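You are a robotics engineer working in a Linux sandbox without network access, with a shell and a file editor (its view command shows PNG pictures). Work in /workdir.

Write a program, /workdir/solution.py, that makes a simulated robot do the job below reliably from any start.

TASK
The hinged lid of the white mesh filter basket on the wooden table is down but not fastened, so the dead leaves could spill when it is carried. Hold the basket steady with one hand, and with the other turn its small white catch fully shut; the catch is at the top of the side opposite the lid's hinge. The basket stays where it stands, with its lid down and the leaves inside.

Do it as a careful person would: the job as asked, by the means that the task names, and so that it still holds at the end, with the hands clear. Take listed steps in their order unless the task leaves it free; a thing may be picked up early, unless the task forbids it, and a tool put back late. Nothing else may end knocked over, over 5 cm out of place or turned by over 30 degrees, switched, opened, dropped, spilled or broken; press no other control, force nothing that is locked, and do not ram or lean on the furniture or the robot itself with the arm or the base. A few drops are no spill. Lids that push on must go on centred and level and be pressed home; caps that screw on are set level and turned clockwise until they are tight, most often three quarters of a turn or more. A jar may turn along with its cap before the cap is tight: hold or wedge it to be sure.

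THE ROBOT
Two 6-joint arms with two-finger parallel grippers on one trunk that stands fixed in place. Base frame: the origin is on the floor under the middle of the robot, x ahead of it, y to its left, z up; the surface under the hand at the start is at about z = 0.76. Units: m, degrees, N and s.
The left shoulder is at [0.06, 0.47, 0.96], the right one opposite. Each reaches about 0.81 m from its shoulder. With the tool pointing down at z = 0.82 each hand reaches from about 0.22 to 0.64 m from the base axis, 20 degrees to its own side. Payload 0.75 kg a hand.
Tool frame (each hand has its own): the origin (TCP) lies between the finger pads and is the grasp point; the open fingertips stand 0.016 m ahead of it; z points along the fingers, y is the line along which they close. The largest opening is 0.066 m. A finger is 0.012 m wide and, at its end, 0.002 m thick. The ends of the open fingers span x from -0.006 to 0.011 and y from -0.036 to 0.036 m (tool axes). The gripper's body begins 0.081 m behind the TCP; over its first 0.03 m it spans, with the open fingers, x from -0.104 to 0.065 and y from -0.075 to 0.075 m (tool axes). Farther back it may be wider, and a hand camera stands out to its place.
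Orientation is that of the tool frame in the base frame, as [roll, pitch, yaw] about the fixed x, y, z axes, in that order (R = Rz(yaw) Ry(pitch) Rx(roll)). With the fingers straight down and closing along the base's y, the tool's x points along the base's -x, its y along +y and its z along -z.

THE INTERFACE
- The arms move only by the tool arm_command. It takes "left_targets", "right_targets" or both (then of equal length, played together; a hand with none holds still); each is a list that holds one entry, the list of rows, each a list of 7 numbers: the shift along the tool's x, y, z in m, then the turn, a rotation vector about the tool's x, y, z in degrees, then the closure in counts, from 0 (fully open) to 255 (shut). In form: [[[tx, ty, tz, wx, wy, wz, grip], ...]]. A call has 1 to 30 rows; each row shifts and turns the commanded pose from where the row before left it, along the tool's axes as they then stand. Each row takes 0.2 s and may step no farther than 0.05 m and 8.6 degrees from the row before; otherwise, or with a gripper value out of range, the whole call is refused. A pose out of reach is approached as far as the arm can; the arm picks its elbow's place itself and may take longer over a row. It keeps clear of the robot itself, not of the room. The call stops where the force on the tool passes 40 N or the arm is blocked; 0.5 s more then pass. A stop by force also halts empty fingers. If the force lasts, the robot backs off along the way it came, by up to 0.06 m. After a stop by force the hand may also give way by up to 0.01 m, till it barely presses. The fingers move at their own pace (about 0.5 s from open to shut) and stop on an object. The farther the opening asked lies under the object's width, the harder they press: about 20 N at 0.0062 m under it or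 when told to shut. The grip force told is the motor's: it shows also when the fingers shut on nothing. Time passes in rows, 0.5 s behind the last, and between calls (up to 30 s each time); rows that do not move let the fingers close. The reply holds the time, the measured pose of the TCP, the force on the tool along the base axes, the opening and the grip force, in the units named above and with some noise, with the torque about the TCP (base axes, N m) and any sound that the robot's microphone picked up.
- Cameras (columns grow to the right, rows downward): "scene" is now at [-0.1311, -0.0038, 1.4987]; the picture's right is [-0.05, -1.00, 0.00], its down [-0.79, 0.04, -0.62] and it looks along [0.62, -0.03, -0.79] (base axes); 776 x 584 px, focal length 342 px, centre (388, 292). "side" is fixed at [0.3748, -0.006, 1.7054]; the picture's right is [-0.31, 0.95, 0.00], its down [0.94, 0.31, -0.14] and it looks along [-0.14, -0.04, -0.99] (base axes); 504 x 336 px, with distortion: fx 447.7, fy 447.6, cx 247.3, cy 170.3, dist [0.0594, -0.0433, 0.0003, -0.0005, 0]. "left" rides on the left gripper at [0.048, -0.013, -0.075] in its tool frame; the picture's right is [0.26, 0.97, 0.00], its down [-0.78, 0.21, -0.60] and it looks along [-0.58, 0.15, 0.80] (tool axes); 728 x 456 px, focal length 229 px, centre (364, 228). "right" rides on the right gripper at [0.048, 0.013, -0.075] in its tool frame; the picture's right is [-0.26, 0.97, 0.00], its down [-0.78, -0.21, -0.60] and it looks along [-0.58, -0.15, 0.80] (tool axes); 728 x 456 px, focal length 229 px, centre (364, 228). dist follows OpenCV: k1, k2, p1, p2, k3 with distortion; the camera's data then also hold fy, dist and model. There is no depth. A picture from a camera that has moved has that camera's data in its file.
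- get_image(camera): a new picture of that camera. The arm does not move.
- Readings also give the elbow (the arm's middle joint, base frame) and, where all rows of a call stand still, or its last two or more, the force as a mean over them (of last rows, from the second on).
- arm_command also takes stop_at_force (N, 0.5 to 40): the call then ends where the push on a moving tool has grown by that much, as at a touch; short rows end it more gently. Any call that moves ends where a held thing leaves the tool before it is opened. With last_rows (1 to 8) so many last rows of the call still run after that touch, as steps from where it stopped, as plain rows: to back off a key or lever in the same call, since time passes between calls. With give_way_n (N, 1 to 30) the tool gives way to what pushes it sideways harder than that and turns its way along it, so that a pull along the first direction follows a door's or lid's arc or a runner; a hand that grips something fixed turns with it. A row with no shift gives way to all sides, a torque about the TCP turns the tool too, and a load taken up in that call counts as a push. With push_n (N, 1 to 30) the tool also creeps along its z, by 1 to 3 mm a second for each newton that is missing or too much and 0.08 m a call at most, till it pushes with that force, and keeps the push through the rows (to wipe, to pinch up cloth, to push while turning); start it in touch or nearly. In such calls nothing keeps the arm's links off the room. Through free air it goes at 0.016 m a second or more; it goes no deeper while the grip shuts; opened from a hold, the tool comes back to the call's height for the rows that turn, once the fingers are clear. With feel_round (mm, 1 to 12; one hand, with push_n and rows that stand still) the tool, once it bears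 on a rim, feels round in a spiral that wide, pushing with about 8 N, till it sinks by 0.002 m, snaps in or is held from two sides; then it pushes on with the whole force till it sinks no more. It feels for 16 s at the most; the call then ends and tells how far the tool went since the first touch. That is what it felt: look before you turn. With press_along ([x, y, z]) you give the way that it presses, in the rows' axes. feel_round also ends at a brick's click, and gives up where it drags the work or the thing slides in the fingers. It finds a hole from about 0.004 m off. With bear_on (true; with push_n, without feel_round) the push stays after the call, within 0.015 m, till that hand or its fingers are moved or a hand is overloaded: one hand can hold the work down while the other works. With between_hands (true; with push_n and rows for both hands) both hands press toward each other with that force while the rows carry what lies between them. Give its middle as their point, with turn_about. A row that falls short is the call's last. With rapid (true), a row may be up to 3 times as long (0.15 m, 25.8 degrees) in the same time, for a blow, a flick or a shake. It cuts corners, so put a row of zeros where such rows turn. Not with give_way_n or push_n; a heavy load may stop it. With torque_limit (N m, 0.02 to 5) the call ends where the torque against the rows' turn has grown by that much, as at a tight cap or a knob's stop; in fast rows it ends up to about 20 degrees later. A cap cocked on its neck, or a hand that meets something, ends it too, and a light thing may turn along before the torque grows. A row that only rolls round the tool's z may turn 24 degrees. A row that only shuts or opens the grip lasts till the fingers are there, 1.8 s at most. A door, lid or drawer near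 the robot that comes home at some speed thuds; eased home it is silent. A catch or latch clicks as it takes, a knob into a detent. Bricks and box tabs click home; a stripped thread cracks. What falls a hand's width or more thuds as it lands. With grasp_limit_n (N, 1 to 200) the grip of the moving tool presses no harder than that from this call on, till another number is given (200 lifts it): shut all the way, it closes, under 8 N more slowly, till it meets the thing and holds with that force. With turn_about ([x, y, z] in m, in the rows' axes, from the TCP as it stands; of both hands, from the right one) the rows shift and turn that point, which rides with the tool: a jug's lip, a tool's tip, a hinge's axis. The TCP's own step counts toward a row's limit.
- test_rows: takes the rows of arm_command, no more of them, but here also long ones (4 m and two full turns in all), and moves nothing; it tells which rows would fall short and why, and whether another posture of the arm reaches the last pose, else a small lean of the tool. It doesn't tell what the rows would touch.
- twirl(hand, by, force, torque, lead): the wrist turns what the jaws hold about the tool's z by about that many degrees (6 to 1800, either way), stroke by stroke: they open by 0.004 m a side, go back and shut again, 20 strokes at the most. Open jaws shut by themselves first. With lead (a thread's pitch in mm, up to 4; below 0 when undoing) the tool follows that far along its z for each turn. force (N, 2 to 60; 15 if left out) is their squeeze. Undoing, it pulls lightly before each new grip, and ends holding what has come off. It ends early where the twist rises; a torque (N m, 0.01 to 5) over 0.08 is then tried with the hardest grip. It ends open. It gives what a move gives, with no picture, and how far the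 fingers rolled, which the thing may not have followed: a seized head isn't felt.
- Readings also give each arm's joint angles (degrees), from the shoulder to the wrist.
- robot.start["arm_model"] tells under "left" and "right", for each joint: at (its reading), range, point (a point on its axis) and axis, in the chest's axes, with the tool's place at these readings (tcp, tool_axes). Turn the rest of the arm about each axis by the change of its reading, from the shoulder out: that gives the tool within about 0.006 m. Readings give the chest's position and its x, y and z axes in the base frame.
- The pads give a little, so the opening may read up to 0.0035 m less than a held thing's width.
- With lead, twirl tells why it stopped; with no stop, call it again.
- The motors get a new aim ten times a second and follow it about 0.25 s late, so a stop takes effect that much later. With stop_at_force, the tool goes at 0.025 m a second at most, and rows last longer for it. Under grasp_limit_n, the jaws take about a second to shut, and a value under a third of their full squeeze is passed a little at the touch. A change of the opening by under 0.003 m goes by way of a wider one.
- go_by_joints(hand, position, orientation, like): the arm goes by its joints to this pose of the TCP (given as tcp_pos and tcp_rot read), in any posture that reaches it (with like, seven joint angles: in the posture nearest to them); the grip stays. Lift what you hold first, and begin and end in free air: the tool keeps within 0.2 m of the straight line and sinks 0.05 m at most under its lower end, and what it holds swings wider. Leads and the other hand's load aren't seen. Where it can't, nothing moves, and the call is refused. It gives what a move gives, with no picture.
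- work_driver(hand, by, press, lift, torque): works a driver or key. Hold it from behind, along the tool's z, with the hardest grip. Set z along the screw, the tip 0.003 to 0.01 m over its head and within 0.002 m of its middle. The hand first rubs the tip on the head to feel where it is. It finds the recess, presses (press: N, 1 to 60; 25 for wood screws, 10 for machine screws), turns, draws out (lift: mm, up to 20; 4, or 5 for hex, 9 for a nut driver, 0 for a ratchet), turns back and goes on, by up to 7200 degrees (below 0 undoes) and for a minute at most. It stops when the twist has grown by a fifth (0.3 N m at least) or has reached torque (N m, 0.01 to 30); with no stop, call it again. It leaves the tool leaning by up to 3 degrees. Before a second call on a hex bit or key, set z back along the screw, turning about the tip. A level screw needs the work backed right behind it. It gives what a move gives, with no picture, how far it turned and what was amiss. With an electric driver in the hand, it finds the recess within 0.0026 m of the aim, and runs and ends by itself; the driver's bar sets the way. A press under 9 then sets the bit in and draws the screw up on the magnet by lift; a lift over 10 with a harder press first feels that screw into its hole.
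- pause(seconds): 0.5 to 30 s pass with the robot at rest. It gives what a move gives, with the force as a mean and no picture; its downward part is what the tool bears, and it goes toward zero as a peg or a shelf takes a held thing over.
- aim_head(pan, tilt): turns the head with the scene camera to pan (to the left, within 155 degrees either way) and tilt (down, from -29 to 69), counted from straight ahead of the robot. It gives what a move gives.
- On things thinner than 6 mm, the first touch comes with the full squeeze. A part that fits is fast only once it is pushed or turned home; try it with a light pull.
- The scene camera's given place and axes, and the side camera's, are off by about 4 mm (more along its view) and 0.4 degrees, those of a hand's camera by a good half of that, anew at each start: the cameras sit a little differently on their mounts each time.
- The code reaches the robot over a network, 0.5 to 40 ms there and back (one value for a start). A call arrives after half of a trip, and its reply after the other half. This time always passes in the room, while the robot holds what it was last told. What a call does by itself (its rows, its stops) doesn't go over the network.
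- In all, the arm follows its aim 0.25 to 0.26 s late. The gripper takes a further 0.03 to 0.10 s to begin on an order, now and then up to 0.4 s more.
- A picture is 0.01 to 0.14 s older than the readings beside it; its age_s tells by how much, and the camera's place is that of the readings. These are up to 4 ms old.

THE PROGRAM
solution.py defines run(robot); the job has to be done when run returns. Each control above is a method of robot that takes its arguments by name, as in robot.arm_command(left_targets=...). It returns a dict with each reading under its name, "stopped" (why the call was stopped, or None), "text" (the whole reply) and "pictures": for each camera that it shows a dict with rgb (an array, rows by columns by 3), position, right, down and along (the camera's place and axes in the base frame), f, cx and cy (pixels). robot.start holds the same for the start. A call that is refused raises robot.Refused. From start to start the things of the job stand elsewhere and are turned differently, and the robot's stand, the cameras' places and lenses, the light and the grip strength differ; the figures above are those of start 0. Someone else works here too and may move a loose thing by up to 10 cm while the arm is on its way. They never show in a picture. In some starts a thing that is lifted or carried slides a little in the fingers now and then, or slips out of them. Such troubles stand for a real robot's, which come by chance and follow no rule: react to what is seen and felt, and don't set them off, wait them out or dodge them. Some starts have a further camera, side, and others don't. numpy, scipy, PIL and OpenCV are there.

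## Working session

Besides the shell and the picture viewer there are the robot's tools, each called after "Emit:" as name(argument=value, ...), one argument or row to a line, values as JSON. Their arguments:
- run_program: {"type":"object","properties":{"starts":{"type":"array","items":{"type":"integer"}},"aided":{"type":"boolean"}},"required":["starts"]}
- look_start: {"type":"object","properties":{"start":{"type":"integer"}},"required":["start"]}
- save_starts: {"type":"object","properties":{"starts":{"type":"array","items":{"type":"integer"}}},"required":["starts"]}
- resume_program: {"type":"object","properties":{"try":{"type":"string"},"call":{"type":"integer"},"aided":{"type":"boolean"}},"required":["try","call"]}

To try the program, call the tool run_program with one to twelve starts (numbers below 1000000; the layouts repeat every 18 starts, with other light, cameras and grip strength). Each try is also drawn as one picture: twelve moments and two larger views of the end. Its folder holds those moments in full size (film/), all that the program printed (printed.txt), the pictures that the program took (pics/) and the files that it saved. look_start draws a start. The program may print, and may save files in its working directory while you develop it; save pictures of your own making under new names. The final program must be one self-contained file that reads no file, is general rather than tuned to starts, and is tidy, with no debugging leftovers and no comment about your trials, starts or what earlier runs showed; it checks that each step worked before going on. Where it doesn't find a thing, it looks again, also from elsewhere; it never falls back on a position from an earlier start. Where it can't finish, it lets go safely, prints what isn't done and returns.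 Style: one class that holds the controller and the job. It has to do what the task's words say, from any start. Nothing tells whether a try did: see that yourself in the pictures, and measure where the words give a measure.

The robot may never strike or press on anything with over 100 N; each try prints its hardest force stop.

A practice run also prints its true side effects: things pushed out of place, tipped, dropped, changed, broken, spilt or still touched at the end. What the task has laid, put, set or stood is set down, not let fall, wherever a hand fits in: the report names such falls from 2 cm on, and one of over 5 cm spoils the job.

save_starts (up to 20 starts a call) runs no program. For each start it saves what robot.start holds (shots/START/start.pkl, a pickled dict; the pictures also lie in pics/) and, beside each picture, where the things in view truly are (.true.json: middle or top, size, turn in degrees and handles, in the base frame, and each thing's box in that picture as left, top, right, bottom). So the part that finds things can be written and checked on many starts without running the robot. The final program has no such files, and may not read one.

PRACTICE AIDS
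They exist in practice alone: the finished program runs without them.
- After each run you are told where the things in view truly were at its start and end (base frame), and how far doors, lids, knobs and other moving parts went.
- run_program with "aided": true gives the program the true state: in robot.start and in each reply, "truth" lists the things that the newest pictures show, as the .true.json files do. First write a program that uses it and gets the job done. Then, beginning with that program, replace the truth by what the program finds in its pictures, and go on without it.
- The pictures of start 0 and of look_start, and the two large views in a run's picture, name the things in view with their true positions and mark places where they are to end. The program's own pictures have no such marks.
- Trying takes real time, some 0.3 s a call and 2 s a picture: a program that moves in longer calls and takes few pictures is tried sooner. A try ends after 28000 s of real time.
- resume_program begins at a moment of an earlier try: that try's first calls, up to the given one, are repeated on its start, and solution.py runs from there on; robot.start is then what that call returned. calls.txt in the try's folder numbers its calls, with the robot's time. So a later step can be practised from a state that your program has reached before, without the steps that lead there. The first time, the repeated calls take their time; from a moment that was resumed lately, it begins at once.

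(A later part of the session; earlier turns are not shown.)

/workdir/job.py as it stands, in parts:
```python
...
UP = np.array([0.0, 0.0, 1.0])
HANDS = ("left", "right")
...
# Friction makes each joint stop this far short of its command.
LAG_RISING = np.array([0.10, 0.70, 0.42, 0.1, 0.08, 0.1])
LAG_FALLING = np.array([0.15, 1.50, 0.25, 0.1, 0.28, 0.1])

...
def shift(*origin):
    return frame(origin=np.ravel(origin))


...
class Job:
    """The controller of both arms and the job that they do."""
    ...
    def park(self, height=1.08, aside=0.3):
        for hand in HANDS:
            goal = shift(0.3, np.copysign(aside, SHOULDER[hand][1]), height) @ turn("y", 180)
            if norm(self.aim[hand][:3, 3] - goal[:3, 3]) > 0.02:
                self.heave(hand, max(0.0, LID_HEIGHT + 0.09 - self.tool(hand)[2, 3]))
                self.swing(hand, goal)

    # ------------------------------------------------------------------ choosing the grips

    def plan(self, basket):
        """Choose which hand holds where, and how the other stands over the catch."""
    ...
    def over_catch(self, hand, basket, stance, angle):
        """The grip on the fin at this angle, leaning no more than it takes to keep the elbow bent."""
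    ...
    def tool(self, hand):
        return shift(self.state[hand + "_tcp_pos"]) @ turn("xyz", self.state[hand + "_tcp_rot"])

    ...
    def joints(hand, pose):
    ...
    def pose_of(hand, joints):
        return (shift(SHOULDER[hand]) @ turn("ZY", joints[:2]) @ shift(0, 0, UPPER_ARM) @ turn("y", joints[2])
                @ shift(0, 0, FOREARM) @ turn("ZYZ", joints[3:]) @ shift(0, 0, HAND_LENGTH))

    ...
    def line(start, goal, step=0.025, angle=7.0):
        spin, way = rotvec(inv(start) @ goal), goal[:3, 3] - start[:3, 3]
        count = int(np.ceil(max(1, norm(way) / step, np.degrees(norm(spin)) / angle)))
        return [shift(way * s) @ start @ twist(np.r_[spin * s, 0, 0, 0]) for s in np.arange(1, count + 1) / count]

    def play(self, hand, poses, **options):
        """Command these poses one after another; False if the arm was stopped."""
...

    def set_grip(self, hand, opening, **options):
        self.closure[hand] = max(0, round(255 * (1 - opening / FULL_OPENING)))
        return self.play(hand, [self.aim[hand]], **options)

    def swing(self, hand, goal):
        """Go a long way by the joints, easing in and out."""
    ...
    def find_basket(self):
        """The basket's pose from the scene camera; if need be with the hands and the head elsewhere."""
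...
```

Emit:
run_program(
  starts=[907],
  aided=true,
)

```text
start 907: the program ran to its end; ended at 121 s after 82 calls; force stops 0; side effects: none; picture: runs/019_start907/film.png
truly, at the start (base frame, m): filter basket middle [0.489, 0.044, 0.839], turned -117.0 degrees; filter basket catch middle [0.459, -0.035, 0.921], turned to 0.0 degrees (shut 90.0, open 0.0); spray bottle trigger middle [0.403, 0.636, 0.985], turned to -0.0 degrees (shut 0.0, open 20.0); spray bottle middle [0.39, 0.67, 0.895], turned 110.0 degrees; filter basket lid middle [0.491, 0.045, 0.91], turned to -0.0 degrees (shut 0.0, open 120.0); small o-ring middle [0.42, 0.56, 0.762], turned 90.0 degrees; rear right guide roller middle [0.587, -0.317, 0.788], turned to -0.0 degrees (shut 0.0, open 360.0); dead leaf middle [0.441, 0.023, 0.771], turned -104.0 degrees; dead leaf middle [0.525, -0.006, 0.771], turned -167.0 degrees; rear right wheel middle [0.672, -0.316, 0.835], turned to -0.0 degrees (shut 0.0, open 360.0); large o-ring middle [0.36, 0.48, 0.762], turned 90.0 degrees; right hood latch middle [0.7, -0.386, 1.106], turned to 0.0 degrees (shut 90.0, open 0.0); dead leaf middle [0.473, 0.08, 0.771], turned -126.0 degrees; control box middle [0.59, 0.5, 0.843], turned 90.0 degrees; cleaner hood middle [0.66, -0.495, 0.998], turned to 80.0 degrees (shut 0.0, open 100.0); start button middle [0.647, 0.567, 0.839], slid to -0.0 (shut 0.0, open 0.003)
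truly, at the end (base frame, m): filter basket middle [0.489, 0.044, 0.839], turned -117.0 degrees; filter basket catch middle [0.459, -0.035, 0.921], turned to 0.0 degrees (shut 90.0, open 0.0); filter basket lid middle [0.492, 0.044, 0.91], turned to -0.0 degrees (shut 0.0, open 120.0); large o-ring middle [0.36, 0.48, 0.762], turned 90.0 degrees; spray bottle trigger middle [0.403, 0.636, 0.985], turned to -0.0 degrees (shut 0.0, open 20.0); dead leaf middle [0.443, 0.098, 0.771], turned -97.0 degrees; dead leaf middle [0.473, 0.079, 0.771], turned -127.0 degrees; rear right guide roller middle [0.587, -0.317, 0.788], turned to -0.0 degrees (shut 0.0, open 360.0); right hood latch middle [0.7, -0.386, 1.106], turned to 0.0 degrees (shut 90.0, open 0.0); dead leaf middle [0.411, 0.038, 0.771], turned -132.0 degrees; cleaner hood middle [0.66, -0.495, 0.998], turned to 80.0 degrees (shut 0.0, open 100.0); small o-ring middle [0.42, 0.56, 0.762], turned 90.0 degrees; dead leaf middle [0.441, 0.023, 0.771], turned -105.0 degrees; control box middle [0.59, 0.5, 0.843], turned 90.0 degrees; power switch middle [0.649, 0.422, 0.841], turned to -14.0 degrees (shut -14.0, open 14.0); spray bottle middle [0.39, 0.67, 0.895], turned 110.0 degrees
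truly, parts that move: filter basket catch turns from 90 (shut) to 0 (open) degrees: 0 at the start, 0 to 0 on the way, 0 at the end; spray bottle trigger turns from 0 (shut) to 20 (open) degrees: -0 at the start, -0 to -0 on the way, -0 at the end; filter basket lid turns from 0 (shut) to 120 (open) degrees: -0 at the start, -0 to -0 on the way, -0 at the end; rear right guide roller turns from 0 (shut) to 360 (open) degrees: -0 at the start, -0 to -0 on the way, -0 at the end; rear right wheel turns from 0 (shut) to 360 (open) degrees: -0 at the start, -0 to -0 on the way, -0 at the end; right hood latch turns from 90 (shut) to 0 (open) degrees: 0 at the start, 0 to 0 on the way, 0 at the end; cleaner hood turns from 0 (shut) to 100 (open) degrees: 80 at the start, 80 to 80 on the way, 80 at the end; start button slides from 0 (shut) to 3 (open) mm: -0 at the start, -0 to -0 on the way, -0 at the end
0.79  2.25  1.75 -1.96] aim-now [ 0.12 -0.32 -0.71 -2.5  -0.13  2.21] tip [ 2.9   3.47 -1.36] rot 1.9 [ 47.2  15.2   0.  105.5 -23.1  31.  125.6] True
  now-want [-0.56  0.76 -1.2   2.03  2.55 -1.87] aim-now [ 0.08 -0.36 -0.83 -2.28 -0.    2.12] tip [ 0.82  1.75 -1.83] rot 2.2 [ 47.6  15.4   0.  105.1 -23.1  31.7 125.7] True
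  now-want [-0.22  0.78  0.49  2.02  0.03 -1.5 ] aim-now [ 0.3  -1.98 -0.07 -2.27 -0.25  1.75] tip [-0.9   3.21 -8.78] rot 1.4 [ 47.3  15.4   0.  106.9 -23.   29.2 125.3] True
  now-want [-0.01  0.22  0.52  1.81  0.07 -1.09] aim-now [ 0.26 -2.2  -0.72 -2.06 -0.19  1.34] tip [ 0.26  4.15 -4.32] rot 1.2 [ 47.1  14.9   0.  106.8 -22.9  29.3 125. ] True
  now-want [-0.38  0.21 -0.45  2.02  1.3  -1.76] aim-now [ 0.1  -1.09 -0.74 -2.27 -0.23  2.01] tip [0.81 1.73 0.08] rot 1.4 [ 47.4  14.8   0.  105.9 -23.   30.5 125.4] True
sight left [-129.91  -86.43  -11.84] [463.69 -21.75 908.02]
settle left 0.0009 want [ -47.01   25.82   95.15   20.85   29.24 -123.71]
  now-want [-0.35  0.24 -0.85  1.76  1.45 -1.37] aim-now [ 0.31 -0.57 -0.33 -2.01 -0.7   1.62] tip [1.98 0.49 1.98] rot 1.3 [ 47.3  14.8   0.  105.6 -22.6  30.6 125. ] True
  now-want [-0.15  0.41 -0.18  1.7   0.83 -1.59] aim-now [ 0.26 -0.45 -0.01 -1.95 -0.45  1.84] tip [ 1.01  2.71 -2.76] rot 1.2 [ 47.2  15.    0.  106.2 -22.5  30.  125.2] True
  now-want [-0.36  0.45 -0.31  2.01  1.54 -1.53] aim-now [-0.02 -0.27 -0.9  -2.26  0.33  1.78] tip [-0.11  3.35 -3.21] rot 1.8 [ 47.4  15.1   0.  106.  -22.9  30.8 125.3] True
  now-want [-0.39  0.59 -0.79  2.14  2.1  -1.66] aim-now [ 0.23 -0.28 -0.96 -2.39  0.07  1.91] tip [ 1.    3.12 -2.22] rot 2.1 [ 47.4  15.2   0.  105.6 -22.8  31.3 125.2] True
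  now-want [-0.36  0.64 -1.32  1.77  2.76 -1.03] aim-now [ 0.25 -0.19 -0.77 -2.02 -0.11  1.28] tip [ 1.88  2.87 -0.55] rot 2.3 [ 47.4  15.3   0.  105.1 -22.7  32.  124.8] True
  now-want [-0.24  0.63  0.47  2.36  0.55 -2.11] aim-now [ 0.49 -1.83 -0.05 -2.61 -0.78  2.36] tip [-0.93  4.82 -7.91] rot 1.7 [ 47.2  15.2   0.  106.9 -23.3  29.7 125.8] True
  now-want [-0.21  0.28  0.56  2.77 -0.49 -2.35] aim-now [ 0.46 -2.11 -0.76 -3.02 -0.21  2.6 ] tip [ 1.04  2.18 -3.55] rot 1.1 [ 47.2  14.9   0.  106.9 -23.5  28.7 125.9] True
  now-want [-0.2   0.3  -0.41  1.51  1.28 -1.13] aim-now [ 0.29 -1.08 -0.91 -1.76  0.04  1.38] tip [ 0.9   2.54 -1.17] rot 1.4 [ 47.2  14.9   0.  106.  -22.3  30.4 124.7] True
sight left [-130.89  -86.96  -13.4 ] [463.78 -22.01 908.22]
Setback: the left hand does not get to its place
```

```bash
cd /workdir && sed -e 's/  */ /g' runs/019_start907/printed.txt | cut -c1-200 | head -60
```

```text
plan [455.57 -35.29] -112 left [-129.2 -95.06 0.12] right (-1, 25, 0)
sight left [-123.04 -105.48 68.38] [458.27 -21.94 906.55]
sight right [25.5 5.42 80.48] [458.81 -30.65 917.8 ]
sight left [-122.54 -105.46 66.52] [458.1 -21.83 906.23]
settle left 0.0015 want [ -47.19 22.99 93.02 17.55 34.03 -119.81]
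 now-want [-0.21 1.07 0.53 1.5 -0.29 -0.89] aim-now [ 0.29 -0.37 -0.11 -1.75 -0.29 1.14] tip [ -0.78 2.15 -11.37] rot 1.5 [ 47.4 12.9 0. 104.7 -18.9 33.8 120.5] True
 now-want [-0.13 0.92 0.55 2.08 0.05 -1.47] aim-now [ 0.38 -2.12 -0.75 -2.33 0.03 1.72] tip [ 0.18 4.36 -10.47] rot 1.7 [ 47.3 12.7 0. 104.7 -19.5 34.1 121.1] True
 now-want [-0.09 0.14 0.11 1.69 -0.01 -1.2 ] aim-now [ 0.34 -2.26 -0.74 -1.94 -0.27 1.45] tip [ 1.82 1.82 -0.92] rot 0.9 [ 47.2 11.9 0. 104.4 -19.2 33.9 120.9] True
 now-want [-0.06 0.05 -0.29 1.25 0.62 -0.73] aim-now [ 0.17 -1.05 -0.66 -1.5 0.01 0.98] tip [1.89 1.75 1.15] rot 0.9 [ 47.2 11.9 0. 103.9 -18.8 34.6 120.5] True
 now-want [-0.08 0.06 0.49 1.64 0.1 -1.01] aim-now [ 0.14 -0.53 -0.2 -1.89 -0.17 1.26] tip [ 0.26 3.69 -2.98] rot 1.1 [ 47.2 11.9 0. 104.7 -19. 34.1 120.6] True
 now-want [-0.07 0.09 0.5 2.15 0.13 -1.5 ] aim-now [ 0.18 -0.29 -0.84 -2.4 0.18 1.75] tip [ 1.12 4.44 -2.96] rot 1.3 [ 47.3 11.9 0. 104.7 -19.6 34.2 121.2] True
 now-want [-0.08 0.28 -0.18 1.65 0.74 -1.28] aim-now [ 0.14 -0.34 -0.64 -1.9 -0.21 1.53] tip [ 1.77 2.95 -1.49] rot 1.2 [ 47.3 12.1 0. 104. -19.2 34.8 121.1] True
 now-want [-0.29 0.42 -0.58 2.22 1.23 -1.89] aim-now [ 0.25 -0.31 -0.7 -2.47 -0.06 2.14] tip [ 2.21 2.24 -0.59] rot 1.5 [ 47.4 12.2 0. 103.6 -19.6 35.3 121.4] True
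sight left [-130.51 -87.67 16.2 ] [461.08 -22.17 907.61]
settle left 0.0015 want [ -47.11 23.18 92.6 17.85 34.13 -120.09]
 now-want [-0.36 0.46 -0.54 1.71 1.23 -1.45] aim-now [ 0.51 -0.38 -0.63 -1.96 -0.55 1.7 ] tip [ 0.78 1.36 -1.44] rot 1.4 [ 47.4 12.4 0. 103.3 -19.5 35.3 121.4] True
 now-want [-0.26 0.54 -0.73 1.2 1.63 -0.71] aim-now [ 0.32 -0.27 -0.95 -1.45 0.2 0.96] tip [ 0.6 1.9 -1.89] rot 1.6 [ 47.4 12.5 0. 103.1 -19.1 35.8 120.8] True
 now-want [-0.26 0.76 -0.96 1.84 1.87 -1.17] aim-now [ 0.29 -0.36 -0.91 -2.09 0.4 1.42] tip [ 2.16 2.6 -2.29] rot 2.0 [ 47.4 12.8 0. 102.8 -19.7 36. 121.2] True
 now-want [-0.04 0.73 0.58 1.2 -0.05 -0.78] aim-now [ 0.29 -1.93 -0.16 -1.45 -0.23 1.03] tip [-0.64 3.62 -9.4 ] rot 1.3 [ 47.1 12.8 0. 104.3 -19. 34.1 120.8] True
 now-want [-0.05 0.13 0.61 1.65 0.15 -0.95] aim-now [ 0.3 -2.06 -0.81 -1.9 -0.07 1.2 ] tip [-0.13 4.5 -4.43] rot 1.2 [ 47.1 12.1 0. 104.4 -19.3 34.3 120.8] True
 now-want [-0.04 0.1 0.14 1.58 0.23 -0.98] aim-now [ 0.13 -1. -1.06 -1.83 0.35 1.23] tip [ 1.54 2.83 -1.17] rot 1.0 [ 47.1 12.1 0. 103.9 -19.2 34.4 120.8] True
 now-want [-0.05 0.13 0.06 1.87 0.26 -1.25] aim-now [ 0.08 -0.54 -0.9 -2.12 0.31 1.5 ] tip [ 2.17 2.86 -0.86] rot 1.1 [ 47.1 12.1 0. 103.8 -19.7 34.4 121.2] True
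 now-want [-0.36 0.27 -0.22 1.78 0.85 -1.14] aim-now [ 0.35 -0.41 -0.73 -2.03 -0.12 1.39] tip [ 0.3 1.51 -1.31] rot 1.3 [ 47.4 12.2 0. 103.7 -19.5 34.9 121.1] True
sight left [-129.87 -87. 16.67] [461.03 -22.51 907.61]
settle left 0.0009 want [ -47.15 25.7 95.37 20.66 29.15 -123.43]
 now-want [-0. 0.8 0.38 2.16 0.15 -1.64] aim-now [ 0.25 -0.1 0.04 -2.06 -0.37 1.54] tip [ 0.89 4.69 -8.38] rot 1.5 [ 47.1 15.3 0. 107. -22.7 29.2 124.8] True
 now-want [ 0.02 0.77 0.43 1.96 -0.07 -1.33] aim-now [ 0.11 -1.97 -0.68 -2.21 -0.3 1.58] tip [ 0.79 4.14 -8.17] rot 1.3 [ 47.1 15.3 0. 107. -22.5 29.1 124.6] True
 now-want [-0. 0.29 0. 1.66 0.4 -1.33] aim-now [ 0.06 -2.25 -0.63 -1.91 -0.32 1.58] tip [ 1.75 2.98 -2.21] rot 1.0 [ 47.1 14.8 0. 106.6 -22.2 29.5 124.6] True
 now-want [-0.22 0.27 -0.49 2.05 1.25 -1.27] aim-now [-0.1 -1.11 -0.86 -2.3 0.11 1.52] tip [ 1.98 2.48 -0.02] rot 1.5 [ 47.4 14.8 0. 106.1 -22.5 30.4 124.5] True
 now-want [-0.12 0.27 -0.59 1.39 1.25 -0.75] aim-now [ 0.07 -0.56 -0.7 -1.64 -0.34 1. ] tip [1.93 2.03 0.16] rot 1.3 [ 47.3 14.8 0. 106. -22.1 30.3 124.2] True
 now-want [-0.14 0.31 -0.75 0.96 1.23 -0.4 ] aim-now [ 0.01 -0.32 -0.57 -1.21 -0.18 0.65] tip [1.8 0.88 0.56] rot 1.1 [ 47.3 14.8 0. 105.8 -21.6 30.4 123.8] True
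 now-want [-0.36 0.57 -0.92 1.43 1.79 -1.09] aim-now [ 0.03 -0.41 -0.45 -1.68 -0.32 1.34] tip [ 0.98 1.12 -1.19] rot 1.6 [ 47.5 15.1 0. 105.7 -22. 30.8 124.4] True
 now-want [-0.34 0.61 -0.93 1.88 2.41 -1.24] aim-now [ 0.03 -0.25 -0.92 -2.13 0.15 1.49] tip [ 1.07 3.59 -2.14] rot 2.3 [ 47.5 15.1 0. 105.6 -22.5 31.5 124.5] True
sight left [-130.8 -88.2 -14.73] [463.33 -21.92 908.27]
settle left 0.0009 want [ -47. 25.79 95.15 20.68 29.25 -123.54]
 now-want [-0.51 0.84 -1.21 2.15 2.52 -1.47] aim-now [ 0.29 -0.44 -0.72 -2.4 -0.14 1.72] tip [ 1.3 2.1 -2.32] rot 2.4 [ 47.5 15.4 0. 105.1 -22.7 31.7 124.8] True
 now-want [-0.07 0.82 0.37 2.33 0.27 -1.94] aim-now [ 0.32 -2.02 0.05 -2.58 -0.49 2.19] tip [ 0.6 4.72 -8.58] rot 1.6 [ 47.1 15.4 0. 106.7 -23. 29.5 125.4] True
 now-want [ 0.15 0.12 0.38 1.46 -0.34 -0.98] aim-now [ 0.1 -2.14 -0.63 -1.71 -0.15 1.23] tip [ 1.88 2.95 -2.05] rot 0.7 [ 46.8 14.7 0. 106.7 -22. 28.8 124.3] True
 now-want [-0.4 0.06 0.05 2.36 0.55 -1.97] aim-now [ 0.18 -1.01 -0.98 -2.61 0.06 2.22] tip [ 0.22 1.57 -0.37] rot 1.2 [ 47.4 14.6 0. 106.4 -23. 29.7 125.4] True
 now-want [-0.18 0.08 -0.05 1.95 0.62 -1.55] aim-now [ 0.33 -0.53 -0.72 -2.2 -0.64 1.8 ] tip [ 1.2 2.37 -0.28] rot 1.1 [ 47.2 14.7 0. 106.3 -22.5 29.8 124.9] True
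 now-want [-0.12 0.05 -0.11 1.88 0.21 -1.59] aim-now [ 0.32 -0.24 -0.73 -2.13 -0.47 1.84] tip [2.25 1.17 0.97] rot 0.9 [ 47.1 14.7 0. 106.2 -22.5 29.4 125. ] True
 now-want [-0.11 0.13 -0.04 2.5 0.38 -2.01] aim-now [ 0.33 -0.19 -0.47 -2.75 -0.05 2.26] tip [ 2.67 2.67 -0.04] rot 1.3 [ 47.1 14.7 0. 106.3 -22.9 29.6 125.2] True
 now-want [-0.12 0.15 -0.04 2.26 0.64 -1.9 ] aim-now [ 0.21 -0.12 -0.75 -2.51 0.02 2.15] tip [ 1.92 3.22 -0.78] rot 1.3 [ 47.1 14.8 0. 106.3 -22.7 29.9 125.2] True
sight left [-131.69 -86.14 -12.89] [463.6 -21.88 908.37]
settle left 0.0009 want [ -47.04 25.79 95.17 20.98 29.22 -123.84]
 now-want [-0.09 0.37 -0.37 2.24 1.01 -1.89] aim-now [ 0.11 -0.28 -0.64 -2.49 -0.31 2.14] tip [ 2.77 3.29 -1.18] rot 1.5 [ 47.1 15. 0. 106. -23.1 30.1 125.6] True
 now-want [-0.49 0.53 -0.74 2. 1.79 -1.57] aim-now [ 0.12 -0.29 -0.82 -2.25 -0.06 1.82] tip [ 0.49 1.56 -1.55] rot 1.8 [ 47.5 15.1 0. 105.6 -22.8 31. 125.2] True
 now-want [-0.37 0.53 -0.85 1.48 2.33 -0.81] aim-now [ 0.18 -0.15 -1.08 -1.73 0.05 1.06] tip [ 0.11 3.04 -2.02] rot 2.2 [ 47.4 15.2 0. 105.5 -22.5 31.6 124.7] True
 now-want [-0.32 0.64 -1.03 1.34 2.48 -1.08] aim-now [ 0.2 -0.19 -0.91 -1.59 -0.16 1.33] tip [ 0.59 3.06 -2.23] rot 2.1 [ 47.4 15.2 0. 105.4 -22.3 31.6 124.9] True
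 now-want [-0.25 0.66 0.44 2.31 0.59 -1.73] aim-now [ 0.46 -1.86 -0.02 -2.56 -0.82 1.98] tip [-1.06 4.76 -8.18] rot 1.8 [ 47.2 15.2 0. 106.9 -23.1 29.7 125.3] True
 now-want [ 0.05 0.15 0.49 1.36 -0.19 -0.81] aim-now [ 0.2 -2.02 -0.69 -1.61 -0.51 1.06] tip [ 0.5 3.19 -3.37] rot 0.8 [ 47. 14.8 0. 106.9 -22.4 29. 124.6] True
 now-want [-0.17 0.17 -0.23 1.46 0.9 -0.96] aim-now [-0.07 -1.03 -0.79 -1.71 -0.13 1.21] tip [ 0.8 2.19 -0.7 ] rot 1.1 [ 47.2 14.7 0. 106.2 -22.3 30.1 124.6] True
 now-want [-0.2 0.17 -0.29 1.91 1.02 -1.34] aim-now [ 0.2 -0.51 -0.78 -2.16 -0.46 1.59] tip [ 1.45 2.53 -0.18] rot 1.3 [ 47.2 14.7 0. 106.1 -22.7 30.2 125. ] True
sight left [-130.87 -86.33 -12.03] [463.72 -21.86 908.1 ]
settle left 0.0009 want [ -47.03 25.82 95.14 21. 29.23 -123.82]
 now-want [-0.2 0.14 -0.27 2.48 0.48 -2.13] aim-now [ 0.31 -0.26 -0.7 -2.73 -0.33 2.38] tip [2.92 1.42 1.17] rot 1.2 [ 47.2 14.8 0. 106. -23.4 29.7 125.8] True
 now-want [-0.2 0.27 -0.33 1.57 0.81 -1.1 ] aim-now [ 0.37 -0.26 -0.65 -1.82 -0.1 1.35] tip [ 1.29 1.45 -0.61] rot 1.1 [ 47.2 14.9 0. 106. -22.6 30. 124.9] True
 now-want [-0.2 0.35 -0.49 1.84 1.37 -1.41] aim-now [ 0.29 -0.21 -0.81 -2.09 -0.09 1.66] tip [ 1.58 2.87 -1.05] rot 1.5 [ 47.2 15. 0. 105.8 -22.6 30.6 125. ] True
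 now-want [-0.18 0.57 -0.79 2.25 1.75 -1.96] aim-now [ 0.12 -0.32 -0.71 -2.5 -0.13 2.21] tip [ 2.9 3.47 -1.36] rot 1.9 [ 47.2 15.2 0. 105.5 -23.1 31. 125.6] True
 now-want [-0.56 0.76 -1.2 2.03 2.55 -1.87] aim-now [ 0.08 -0.36 -0.83 -2.28 -0. 2.12] tip [ 0.82 1.75 -1.83] rot 2.2 [ 47.6 15.4 0. 105.1 -23.1 31.7 125.7] True
```

```bash
cd /workdir && cat > dbg3.py <<'EOF'


def run(robot):
    np.set_printoptions(precision=2, suppress=True, linewidth=200)
    J = Job(robot)
    def show(tag, h):
        now = J.joints(h, J.tool(h))
        print(tag, h[0], "now", now, "aim-now", J.joints(h, J.aim[h]) - now)
    for h in HANDS:
        print(h, J.state[h + "_tcp_pos"], J.state[h + "_tcp_rot"], J.state[h + "_joint angles"])
    J.park()
    poses = {"left": np.array([-47.19, 15, 85, 17.55, 34.03, -119.81]), "right": np.array([20, 5, 85, -17.55, 44.03, 60])}
    def probe(tag, h):
        res = []
        for s in (1, -1):
            J.swing(h, J.pose_of(h, poses[h] + s * 5)); J.swing(h, J.pose_of(h, poses[h])); J.play(h, [J.aim[h]] * 2)
            res.append(J.joints(h, J.aim[h]) - J.joints(h, J.tool(h)))
        print(tag, h[0], "falling", res[0], "rising", res[1], "mid", (res[0] + res[1]) / 2)
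    for h in HANDS:
        probe("before", h)
        J.park()
        goal = J.aim[h]
        r = robot.go_by_joints(hand=h, position=goal[:3, 3].tolist(), orientation=Rotation.from_matrix(goal[:3, :3]).as_euler("xyz", degrees=True).tolist(), like=list(J.state[h + "_joint angles"]))
        J.state = r
        print(r["text"][:200].replace("\n", " | ") if h == "left" else "", r["stopped"])
        show("anchored", h)
        probe("after ", h)
        J.park()
EOF
cat job.py dbg3.py > solution.py
```

```text
(no output)
```

Emit:
run_program(
  starts=[907,914],
  aided=true,
)

```text
start 907: the program ran to its end; ended at 75 s after 38 calls; force stops 0; side effects: none; picture: runs/020_start907/film.png
truly, at the start (base frame, m): filter basket middle [0.489, 0.044, 0.839], turned -117.0 degrees; filter basket catch middle [0.459, -0.035, 0.921], turned to 0.0 degrees (shut 90.0, open 0.0); spray bottle trigger middle [0.403, 0.636, 0.985], turned to -0.0 degrees (shut 0.0, open 20.0); spray bottle middle [0.39, 0.67, 0.895], turned 110.0 degrees; filter basket lid middle [0.491, 0.045, 0.91], turned to -0.0 degrees (shut 0.0, open 120.0); small o-ring middle [0.42, 0.56, 0.762], turned 90.0 degrees; rear right guide roller middle [0.587, -0.317, 0.788], turned to -0.0 degrees (shut 0.0, open 360.0); dead leaf middle [0.441, 0.023, 0.771], turned -104.0 degrees; dead leaf middle [0.525, -0.006, 0.771], turned -167.0 degrees; rear right wheel middle [0.672, -0.316, 0.835], turned to -0.0 degrees (shut 0.0, open 360.0); large o-ring middle [0.36, 0.48, 0.762], turned 90.0 degrees; right hood latch middle [0.7, -0.386, 1.106], turned to 0.0 degrees (shut 90.0, open 0.0); dead leaf middle [0.473, 0.08, 0.771], turned -126.0 degrees; control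 box middle [0.59, 0.5, 0.843], turned 90.0 degrees; cleaner hood middle [0.66, -0.495, 0.998], turned to 80.0 degrees (shut 0.0, open 100.0); start button middle [0.647, 0.567, 0.839], slid to -0.0 (shut 0.0, open 0.003)
truly, at the end (base frame, m): filter basket middle [0.489, 0.044, 0.839], turned -117.0 degrees; filter basket catch middle [0.459, -0.035, 0.921], turned to 0.0 degrees (shut 90.0, open 0.0); filter basket lid middle [0.491, 0.045, 0.91], turned to -0.0 degrees (shut 0.0, open 120.0); spray bottle trigger middle [0.403, 0.636, 0.985], turned to -0.0 degrees (shut 0.0, open 20.0); large o-ring middle [0.36, 0.48, 0.762], turned 90.0 degrees; rear right guide roller middle [0.587, -0.317, 0.788], turned to -0.0 degrees (shut 0.0, open 360.0); right hood latch middle [0.7, -0.386, 1.106], turned to 0.0 degrees (shut 90.0, open 0.0); dead leaf middle [0.473, 0.08, 0.771], turned -126.0 degrees; cleaner hood middle [0.66, -0.495, 0.998], turned to 80.0 degrees (shut 0.0, open 100.0); small o-ring middle [0.42, 0.56, 0.762], turned 90.0 degrees; control box middle [0.59, 0.5, 0.843], turned 90.0 degrees; dead leaf middle [0.441, 0.023, 0.771], turned -104.0 degrees; power switch middle [0.649, 0.422, 0.841], turned to -14.0 degrees (shut -14.0, open 14.0); rear right wheel middle [0.672, -0.316, 0.835], turned to -0.0 degrees (shut 0.0, open 360.0); spray bottle middle [0.39, 0.67, 0.895], turned 110.0 degrees
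truly, parts that move: filter basket catch turns from 90 (shut) to 0 (open) degrees: 0 at the start, 0 to 0 on the way, 0 at the end; spray bottle trigger turns from 0 (shut) to 20 (open) degrees: -0 at the start, -0 to -0 on the way, -0 at the end; filter basket lid turns from 0 (shut) to 120 (open) degrees: -0 at the start, -0 to -0 on the way, -0 at the end; rear right guide roller turns from 0 (shut) to 360 (open) degrees: -0 at the start, -0 to -0 on the way, -0 at the end; rear right wheel turns from 0 (shut) to 360 (open) degrees: -0 at the start, -0 to -0 on the way, -0 at the end; right hood latch turns from 90 (shut) to 0 (open) degrees: 0 at the start, 0 to 0 on the way, 0 at the end; cleaner hood turns from 0 (shut) to 100 (open) degrees: 80 at the start, 80 to 80 on the way, 80 at the end; start button slides from 0 (shut) to 3 (open) mm: -0 at the start, -0 to -0 on the way, -0 at the end
left [0.3233, 0.7206, 1.0457] [-178.6, -1.5, -180.0] [-43.6, 2.2, 0.0, 90.2, 0.0, 89.7, -43.6]
right [0.3702, -0.1955, 1.0299] [-179.5, -0.4, -179.9] [41.6, 11.2, 0.0, 81.3, -0.1, 88.2, 41.5]
before l falling [ 0.29 -2.11 -0.73 -1.48 -0.46  0.78] rising [ 0.42 -0.4   0.02 -1.72 -0.12  1.12] mid [ 0.35 -1.25 -0.35 -1.6  -0.29  0.95]
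time: 27.7 | left_tcp_pos: [0.3016, 0.2979, 1.0728] | left_tcp_rot: [179.1, -0.8, 179.8] | left_ft_force: [5.8, -5.4, 0.5] | left_wrist_torque: [-0.16, -0.41, 0.04] | left_gripper_width: 0.0661 | left_finger_forc None
anchored l now [-35.65   0.15  88.56   0.27  92.46 -35.43] aim-now [ 0.33 -1.19 -0.2  -0.27  0.22  0.12]
after  l falling [-0.16 -2.41 -0.15 -0.06 -0.66 -0.12] rising [-0.01 -0.26 -0.29  0.09 -0.07 -0.19] mid [-0.08 -1.33 -0.22  0.02 -0.37 -0.15]
before r falling [ 0.03 -1.08 -0.58 -0.68 -0.45  0.16] rising [ 0.68  1.02 -0.14 -1.18  0.45  0.95] mid [ 0.36 -0.03 -0.36 -0.93 -0.    0.55]
 None
anchored r now [35.21 -0.7  88.3   0.01 92.75 35.41] aim-now [ 0.1  -0.35  0.05 -0.01 -0.07 -0.1 ]
after  r falling [-0.38 -2.12 -0.5   0.05 -0.67 -0.46] rising [ 0.12 -0.07  0.21 -0.16 -0.45 -0.14] mid [-0.13 -1.1  -0.14 -0.05 -0.56 -0.3 ]

start 914: the program ran to its end; ended at 71 s after 38 calls; force stops 0; side effects: none; picture: runs/020_start914/film.png
truly, at the start (base frame, m): filter basket middle [0.429, 0.12, 0.839], turned -119.0 degrees; filter basket catch middle [0.396, 0.042, 0.921], turned to 0.0 degrees (shut 90.0, open 0.0); filter basket lid middle [0.431, 0.12, 0.91], turned to -0.0 degrees (shut 0.0, open 120.0); dead leaf middle [0.38, 0.101, 0.771], turned -107.0 degrees; dead leaf middle [0.463, 0.068, 0.771], turned -169.0 degrees; dead leaf middle [0.35, 0.117, 0.771], turned -134.0 degrees; dead leaf middle [0.385, 0.176, 0.771], turned -99.0 degrees; dead leaf middle [0.414, 0.156, 0.771], turned -129.0 degrees; dead leaf middle [0.476, 0.133, 0.771], turned -79.0 degrees; spray bottle trigger middle [0.453, 0.636, 0.985], turned to -0.0 degrees (shut 0.0, open 20.0); large o-ring middle [0.41, 0.48, 0.762], turned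 90.0 degrees; rear right guide roller middle [0.637, -0.317, 0.788], turned to -0.0 degrees (shut 0.0, open 360.0)
truly, at the end (base frame, m): filter basket middle [0.429, 0.12, 0.839], turned -119.0 degrees; filter basket catch middle [0.396, 0.042, 0.921], turned to 0.0 degrees (shut 90.0, open 0.0); filter basket lid middle [0.431, 0.12, 0.91], turned to -0.0 degrees (shut 0.0, open 120.0); dead leaf middle [0.385, 0.176, 0.771], turned -99.0 degrees; dead leaf middle [0.414, 0.156, 0.771], turned -129.0 degrees; dead leaf middle [0.35, 0.117, 0.771], turned -134.0 degrees; dead leaf middle [0.38, 0.101, 0.771], turned -107.0 degrees; large o-ring middle [0.41, 0.48, 0.762], turned 90.0 degrees; spray bottle trigger middle [0.453, 0.636, 0.985], turned to -0.0 degrees (shut 0.0, open 20.0); dead leaf middle [0.476, 0.133, 0.771], turned -79.0 degrees; dead leaf middle [0.463, 0.068, 0.771], turned -169.0 degrees; rear right guide roller middle [0.637, -0.317, 0.788], turned to -0.0 degrees (shut 0.0, open 360.0); small o-ring middle [0.47, 0.56, 0.762], turned 90.0 degrees
truly, parts that move: filter basket catch turns from 90 (shut) to 0 (open) degrees: 0 at the start, 0 to 0 on the way, 0 at the end; filter basket lid turns from 0 (shut) to 120 (open) degrees: -0 at the start, -0 to -0 on the way, -0 at the end; spray bottle trigger turns from 0 (shut) to 20 (open) degrees: -0 at the start, -0 to -0 on the way, -0 at the end; rear right guide roller turns from 0 (shut) to 360 (open) degrees: -0 at the start, -0 to -0 on the way, -0 at the end; power switch turns from -14 (shut) to 14 (open) degrees: -14 at the start, -14 to -14 on the way, -14 at the end; test dial turns from -50 (shut) to 50 (open) degrees: 0 at the start, 0 to 0 on the way, 0 at the end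; right hood latch turns from 90 (shut) to 0 (open) degrees: 0 at the start, 0 to 0 on the way, 0 at the end; cleaner hood turns from 0 (shut) to 100 (open) degrees: 80 at the start, 80 to 80 on the way, 80 at the end
left [0.3356, 0.2508, 1.114] [179.6, -0.4, -180.0] [38.5, -0.1, 0.0, 79.7, -0.1, 101.0, 38.5]
right [0.3401, -0.0978, 1.0287] [-179.4, -0.5, -179.9] [53.0, 22.3, 0.0, 65.1, 0.1, 93.4, 52.9]
before l falling [-0.1  -1.32 -0.57 -0.03 -0.12 -0.  ] rising [ 0.05  0.62  0.3   0.32  0.1  -0.19] mid [-0.02 -0.35 -0.14  0.14 -0.01 -0.1 ]
time: 23.8 | left_tcp_pos: [0.3017, 0.2989, 1.0751] | left_tcp_rot: [179.4, -0.6, -179.8] | left_ft_force: [8.3, -5.5, 5.8] | left_wrist_torque: [-0.01, 0.04, -0.05] | left_gripper_width: 0.0661 | left_finger_for None
anchored l now [-35.39  -0.15  88.42   0.14  92.57 -35.58] aim-now [ 0.08 -0.89 -0.06 -0.14  0.11  0.27]
after  l falling [-0.26 -2.24 -0.73 -0.06 -0.44 -0.06] rising [ 0.06  0.05 -0.23  0.4   0.3  -0.09] mid [-0.1  -1.09 -0.48  0.17 -0.07 -0.07]
before r falling [ 0.17 -0.91 -0.62 -1.13 -0.35  0.17] rising [ 0.66  1.1  -0.15 -1.07  0.22  0.56] mid [ 0.41  0.1  -0.39 -1.1  -0.06  0.37]
 None
anchored r now [35.03 -0.74 88.57  0.21 92.63 35.24] aim-now [ 0.28 -0.31 -0.22 -0.21  0.06  0.07]
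after  r falling [-0.25 -1.8  -0.73 -0.01 -0.45 -0.21] rising [ 0.29 -0.    0.07 -0.24  0.    0.25] mid [ 0.02 -0.9  -0.33 -0.13 -0.23  0.02]
```

```bash
cd /workdir && cp job.py job_v1.py && python - <<'EOF'
s = open("job.py").read()
s = s.replace('''                self.swing(hand, goal)

    # ------------------------------------------------------------------ choosing''', '''                self.swing(hand, goal)
            self.anchor(hand, goal)

    # ------------------------------------------------------------------ choosing''')
s = s.replace('''    def set_grip(self, hand, opening, **options):''', '''    def anchor(self, hand, goal):
        """Command a nearby pose outright. Rows are steps from the commanded pose, which the readings do not tell."""
        if norm(self.tool(hand)[:3, 3] - goal[:3, 3]) < 0.04:
            angles = Rotation.from_matrix(goal[:3, :3]).as_euler("xyz", degrees=True)
            self.state = self.robot.go_by_joints(hand=hand, position=goal[:3, 3].tolist(), orientation=angles.tolist(),
                                                 like=list(self.state[hand + "_joint angles"]))
            self.aim[hand] = self.tool(hand) if self.state["stopped"] else goal

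    def set_grip(self, hand, opening, **options):''')
s = s.replace("LAG_RISING = np.array([0.10, 0.70, 0.42, 0.1, 0.08, 0.1])", "LAG_RISING = np.array([0.12, 0.10, 0.10, 0.1, 0.08, 0.1])")
s = s.replace("LAG_FALLING = np.array([0.15, 1.50, 0.25, 0.1, 0.28, 0.1])", "LAG_FALLING = np.array([0.18, 2.10, 0.60, 0.1, 0.40, 0.1])")
open("job.py", "w").write(s)
EOF
cat > dbg4.py <<'EOF'


def run(robot):
    import pickle
    J = Job(robot)
    J.park()
    rng = np.random.default_rng(int(abs(robot.start["left_tcp_pos"][0]) * 1e4))
    b = J.find_basket()
    holder, hold, turner, stance = J.plan(b)
    goals = [(holder, shift(0.06 * UP) @ b @ hold), (turner, shift(0.04 * UP) @ b @ J.over_catch(turner, b, stance, 0))]
    rec = []
    for h, g in goals:
        J.swing(h, shift(0.03 * UP) @ g)
        q0 = J.joints(h, g)
        for k in range(14):
            before, held = J.joints(h, J.tool(h)), J.joints(h, J.aim[h])
            q = q0 + rng.uniform(-1, 1, 6) * [1.2, 2.2, 1.5, 1.5, 1.5, 1.5] + [0, -1, 0, 0, 0, 0]
            o = J.pose_of(h, q)
            J.play(h, J.line(J.aim[h], o, 0.008, 5) + [o] * 2)
            a = J.joints(h, J.tool(h))
            J.play(h, [o] * 2)
            rec.append(dict(hand=h, before=before, held=held, aim=q, now=a, later=J.joints(h, J.tool(h)), read=J.state[h + "_joint angles"]))
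        J.park()
    pickle.dump(rec, open("lag.pkl", "wb"))
EOF
cat job.py dbg4.py > solution.py
```

```text
(no output)
```

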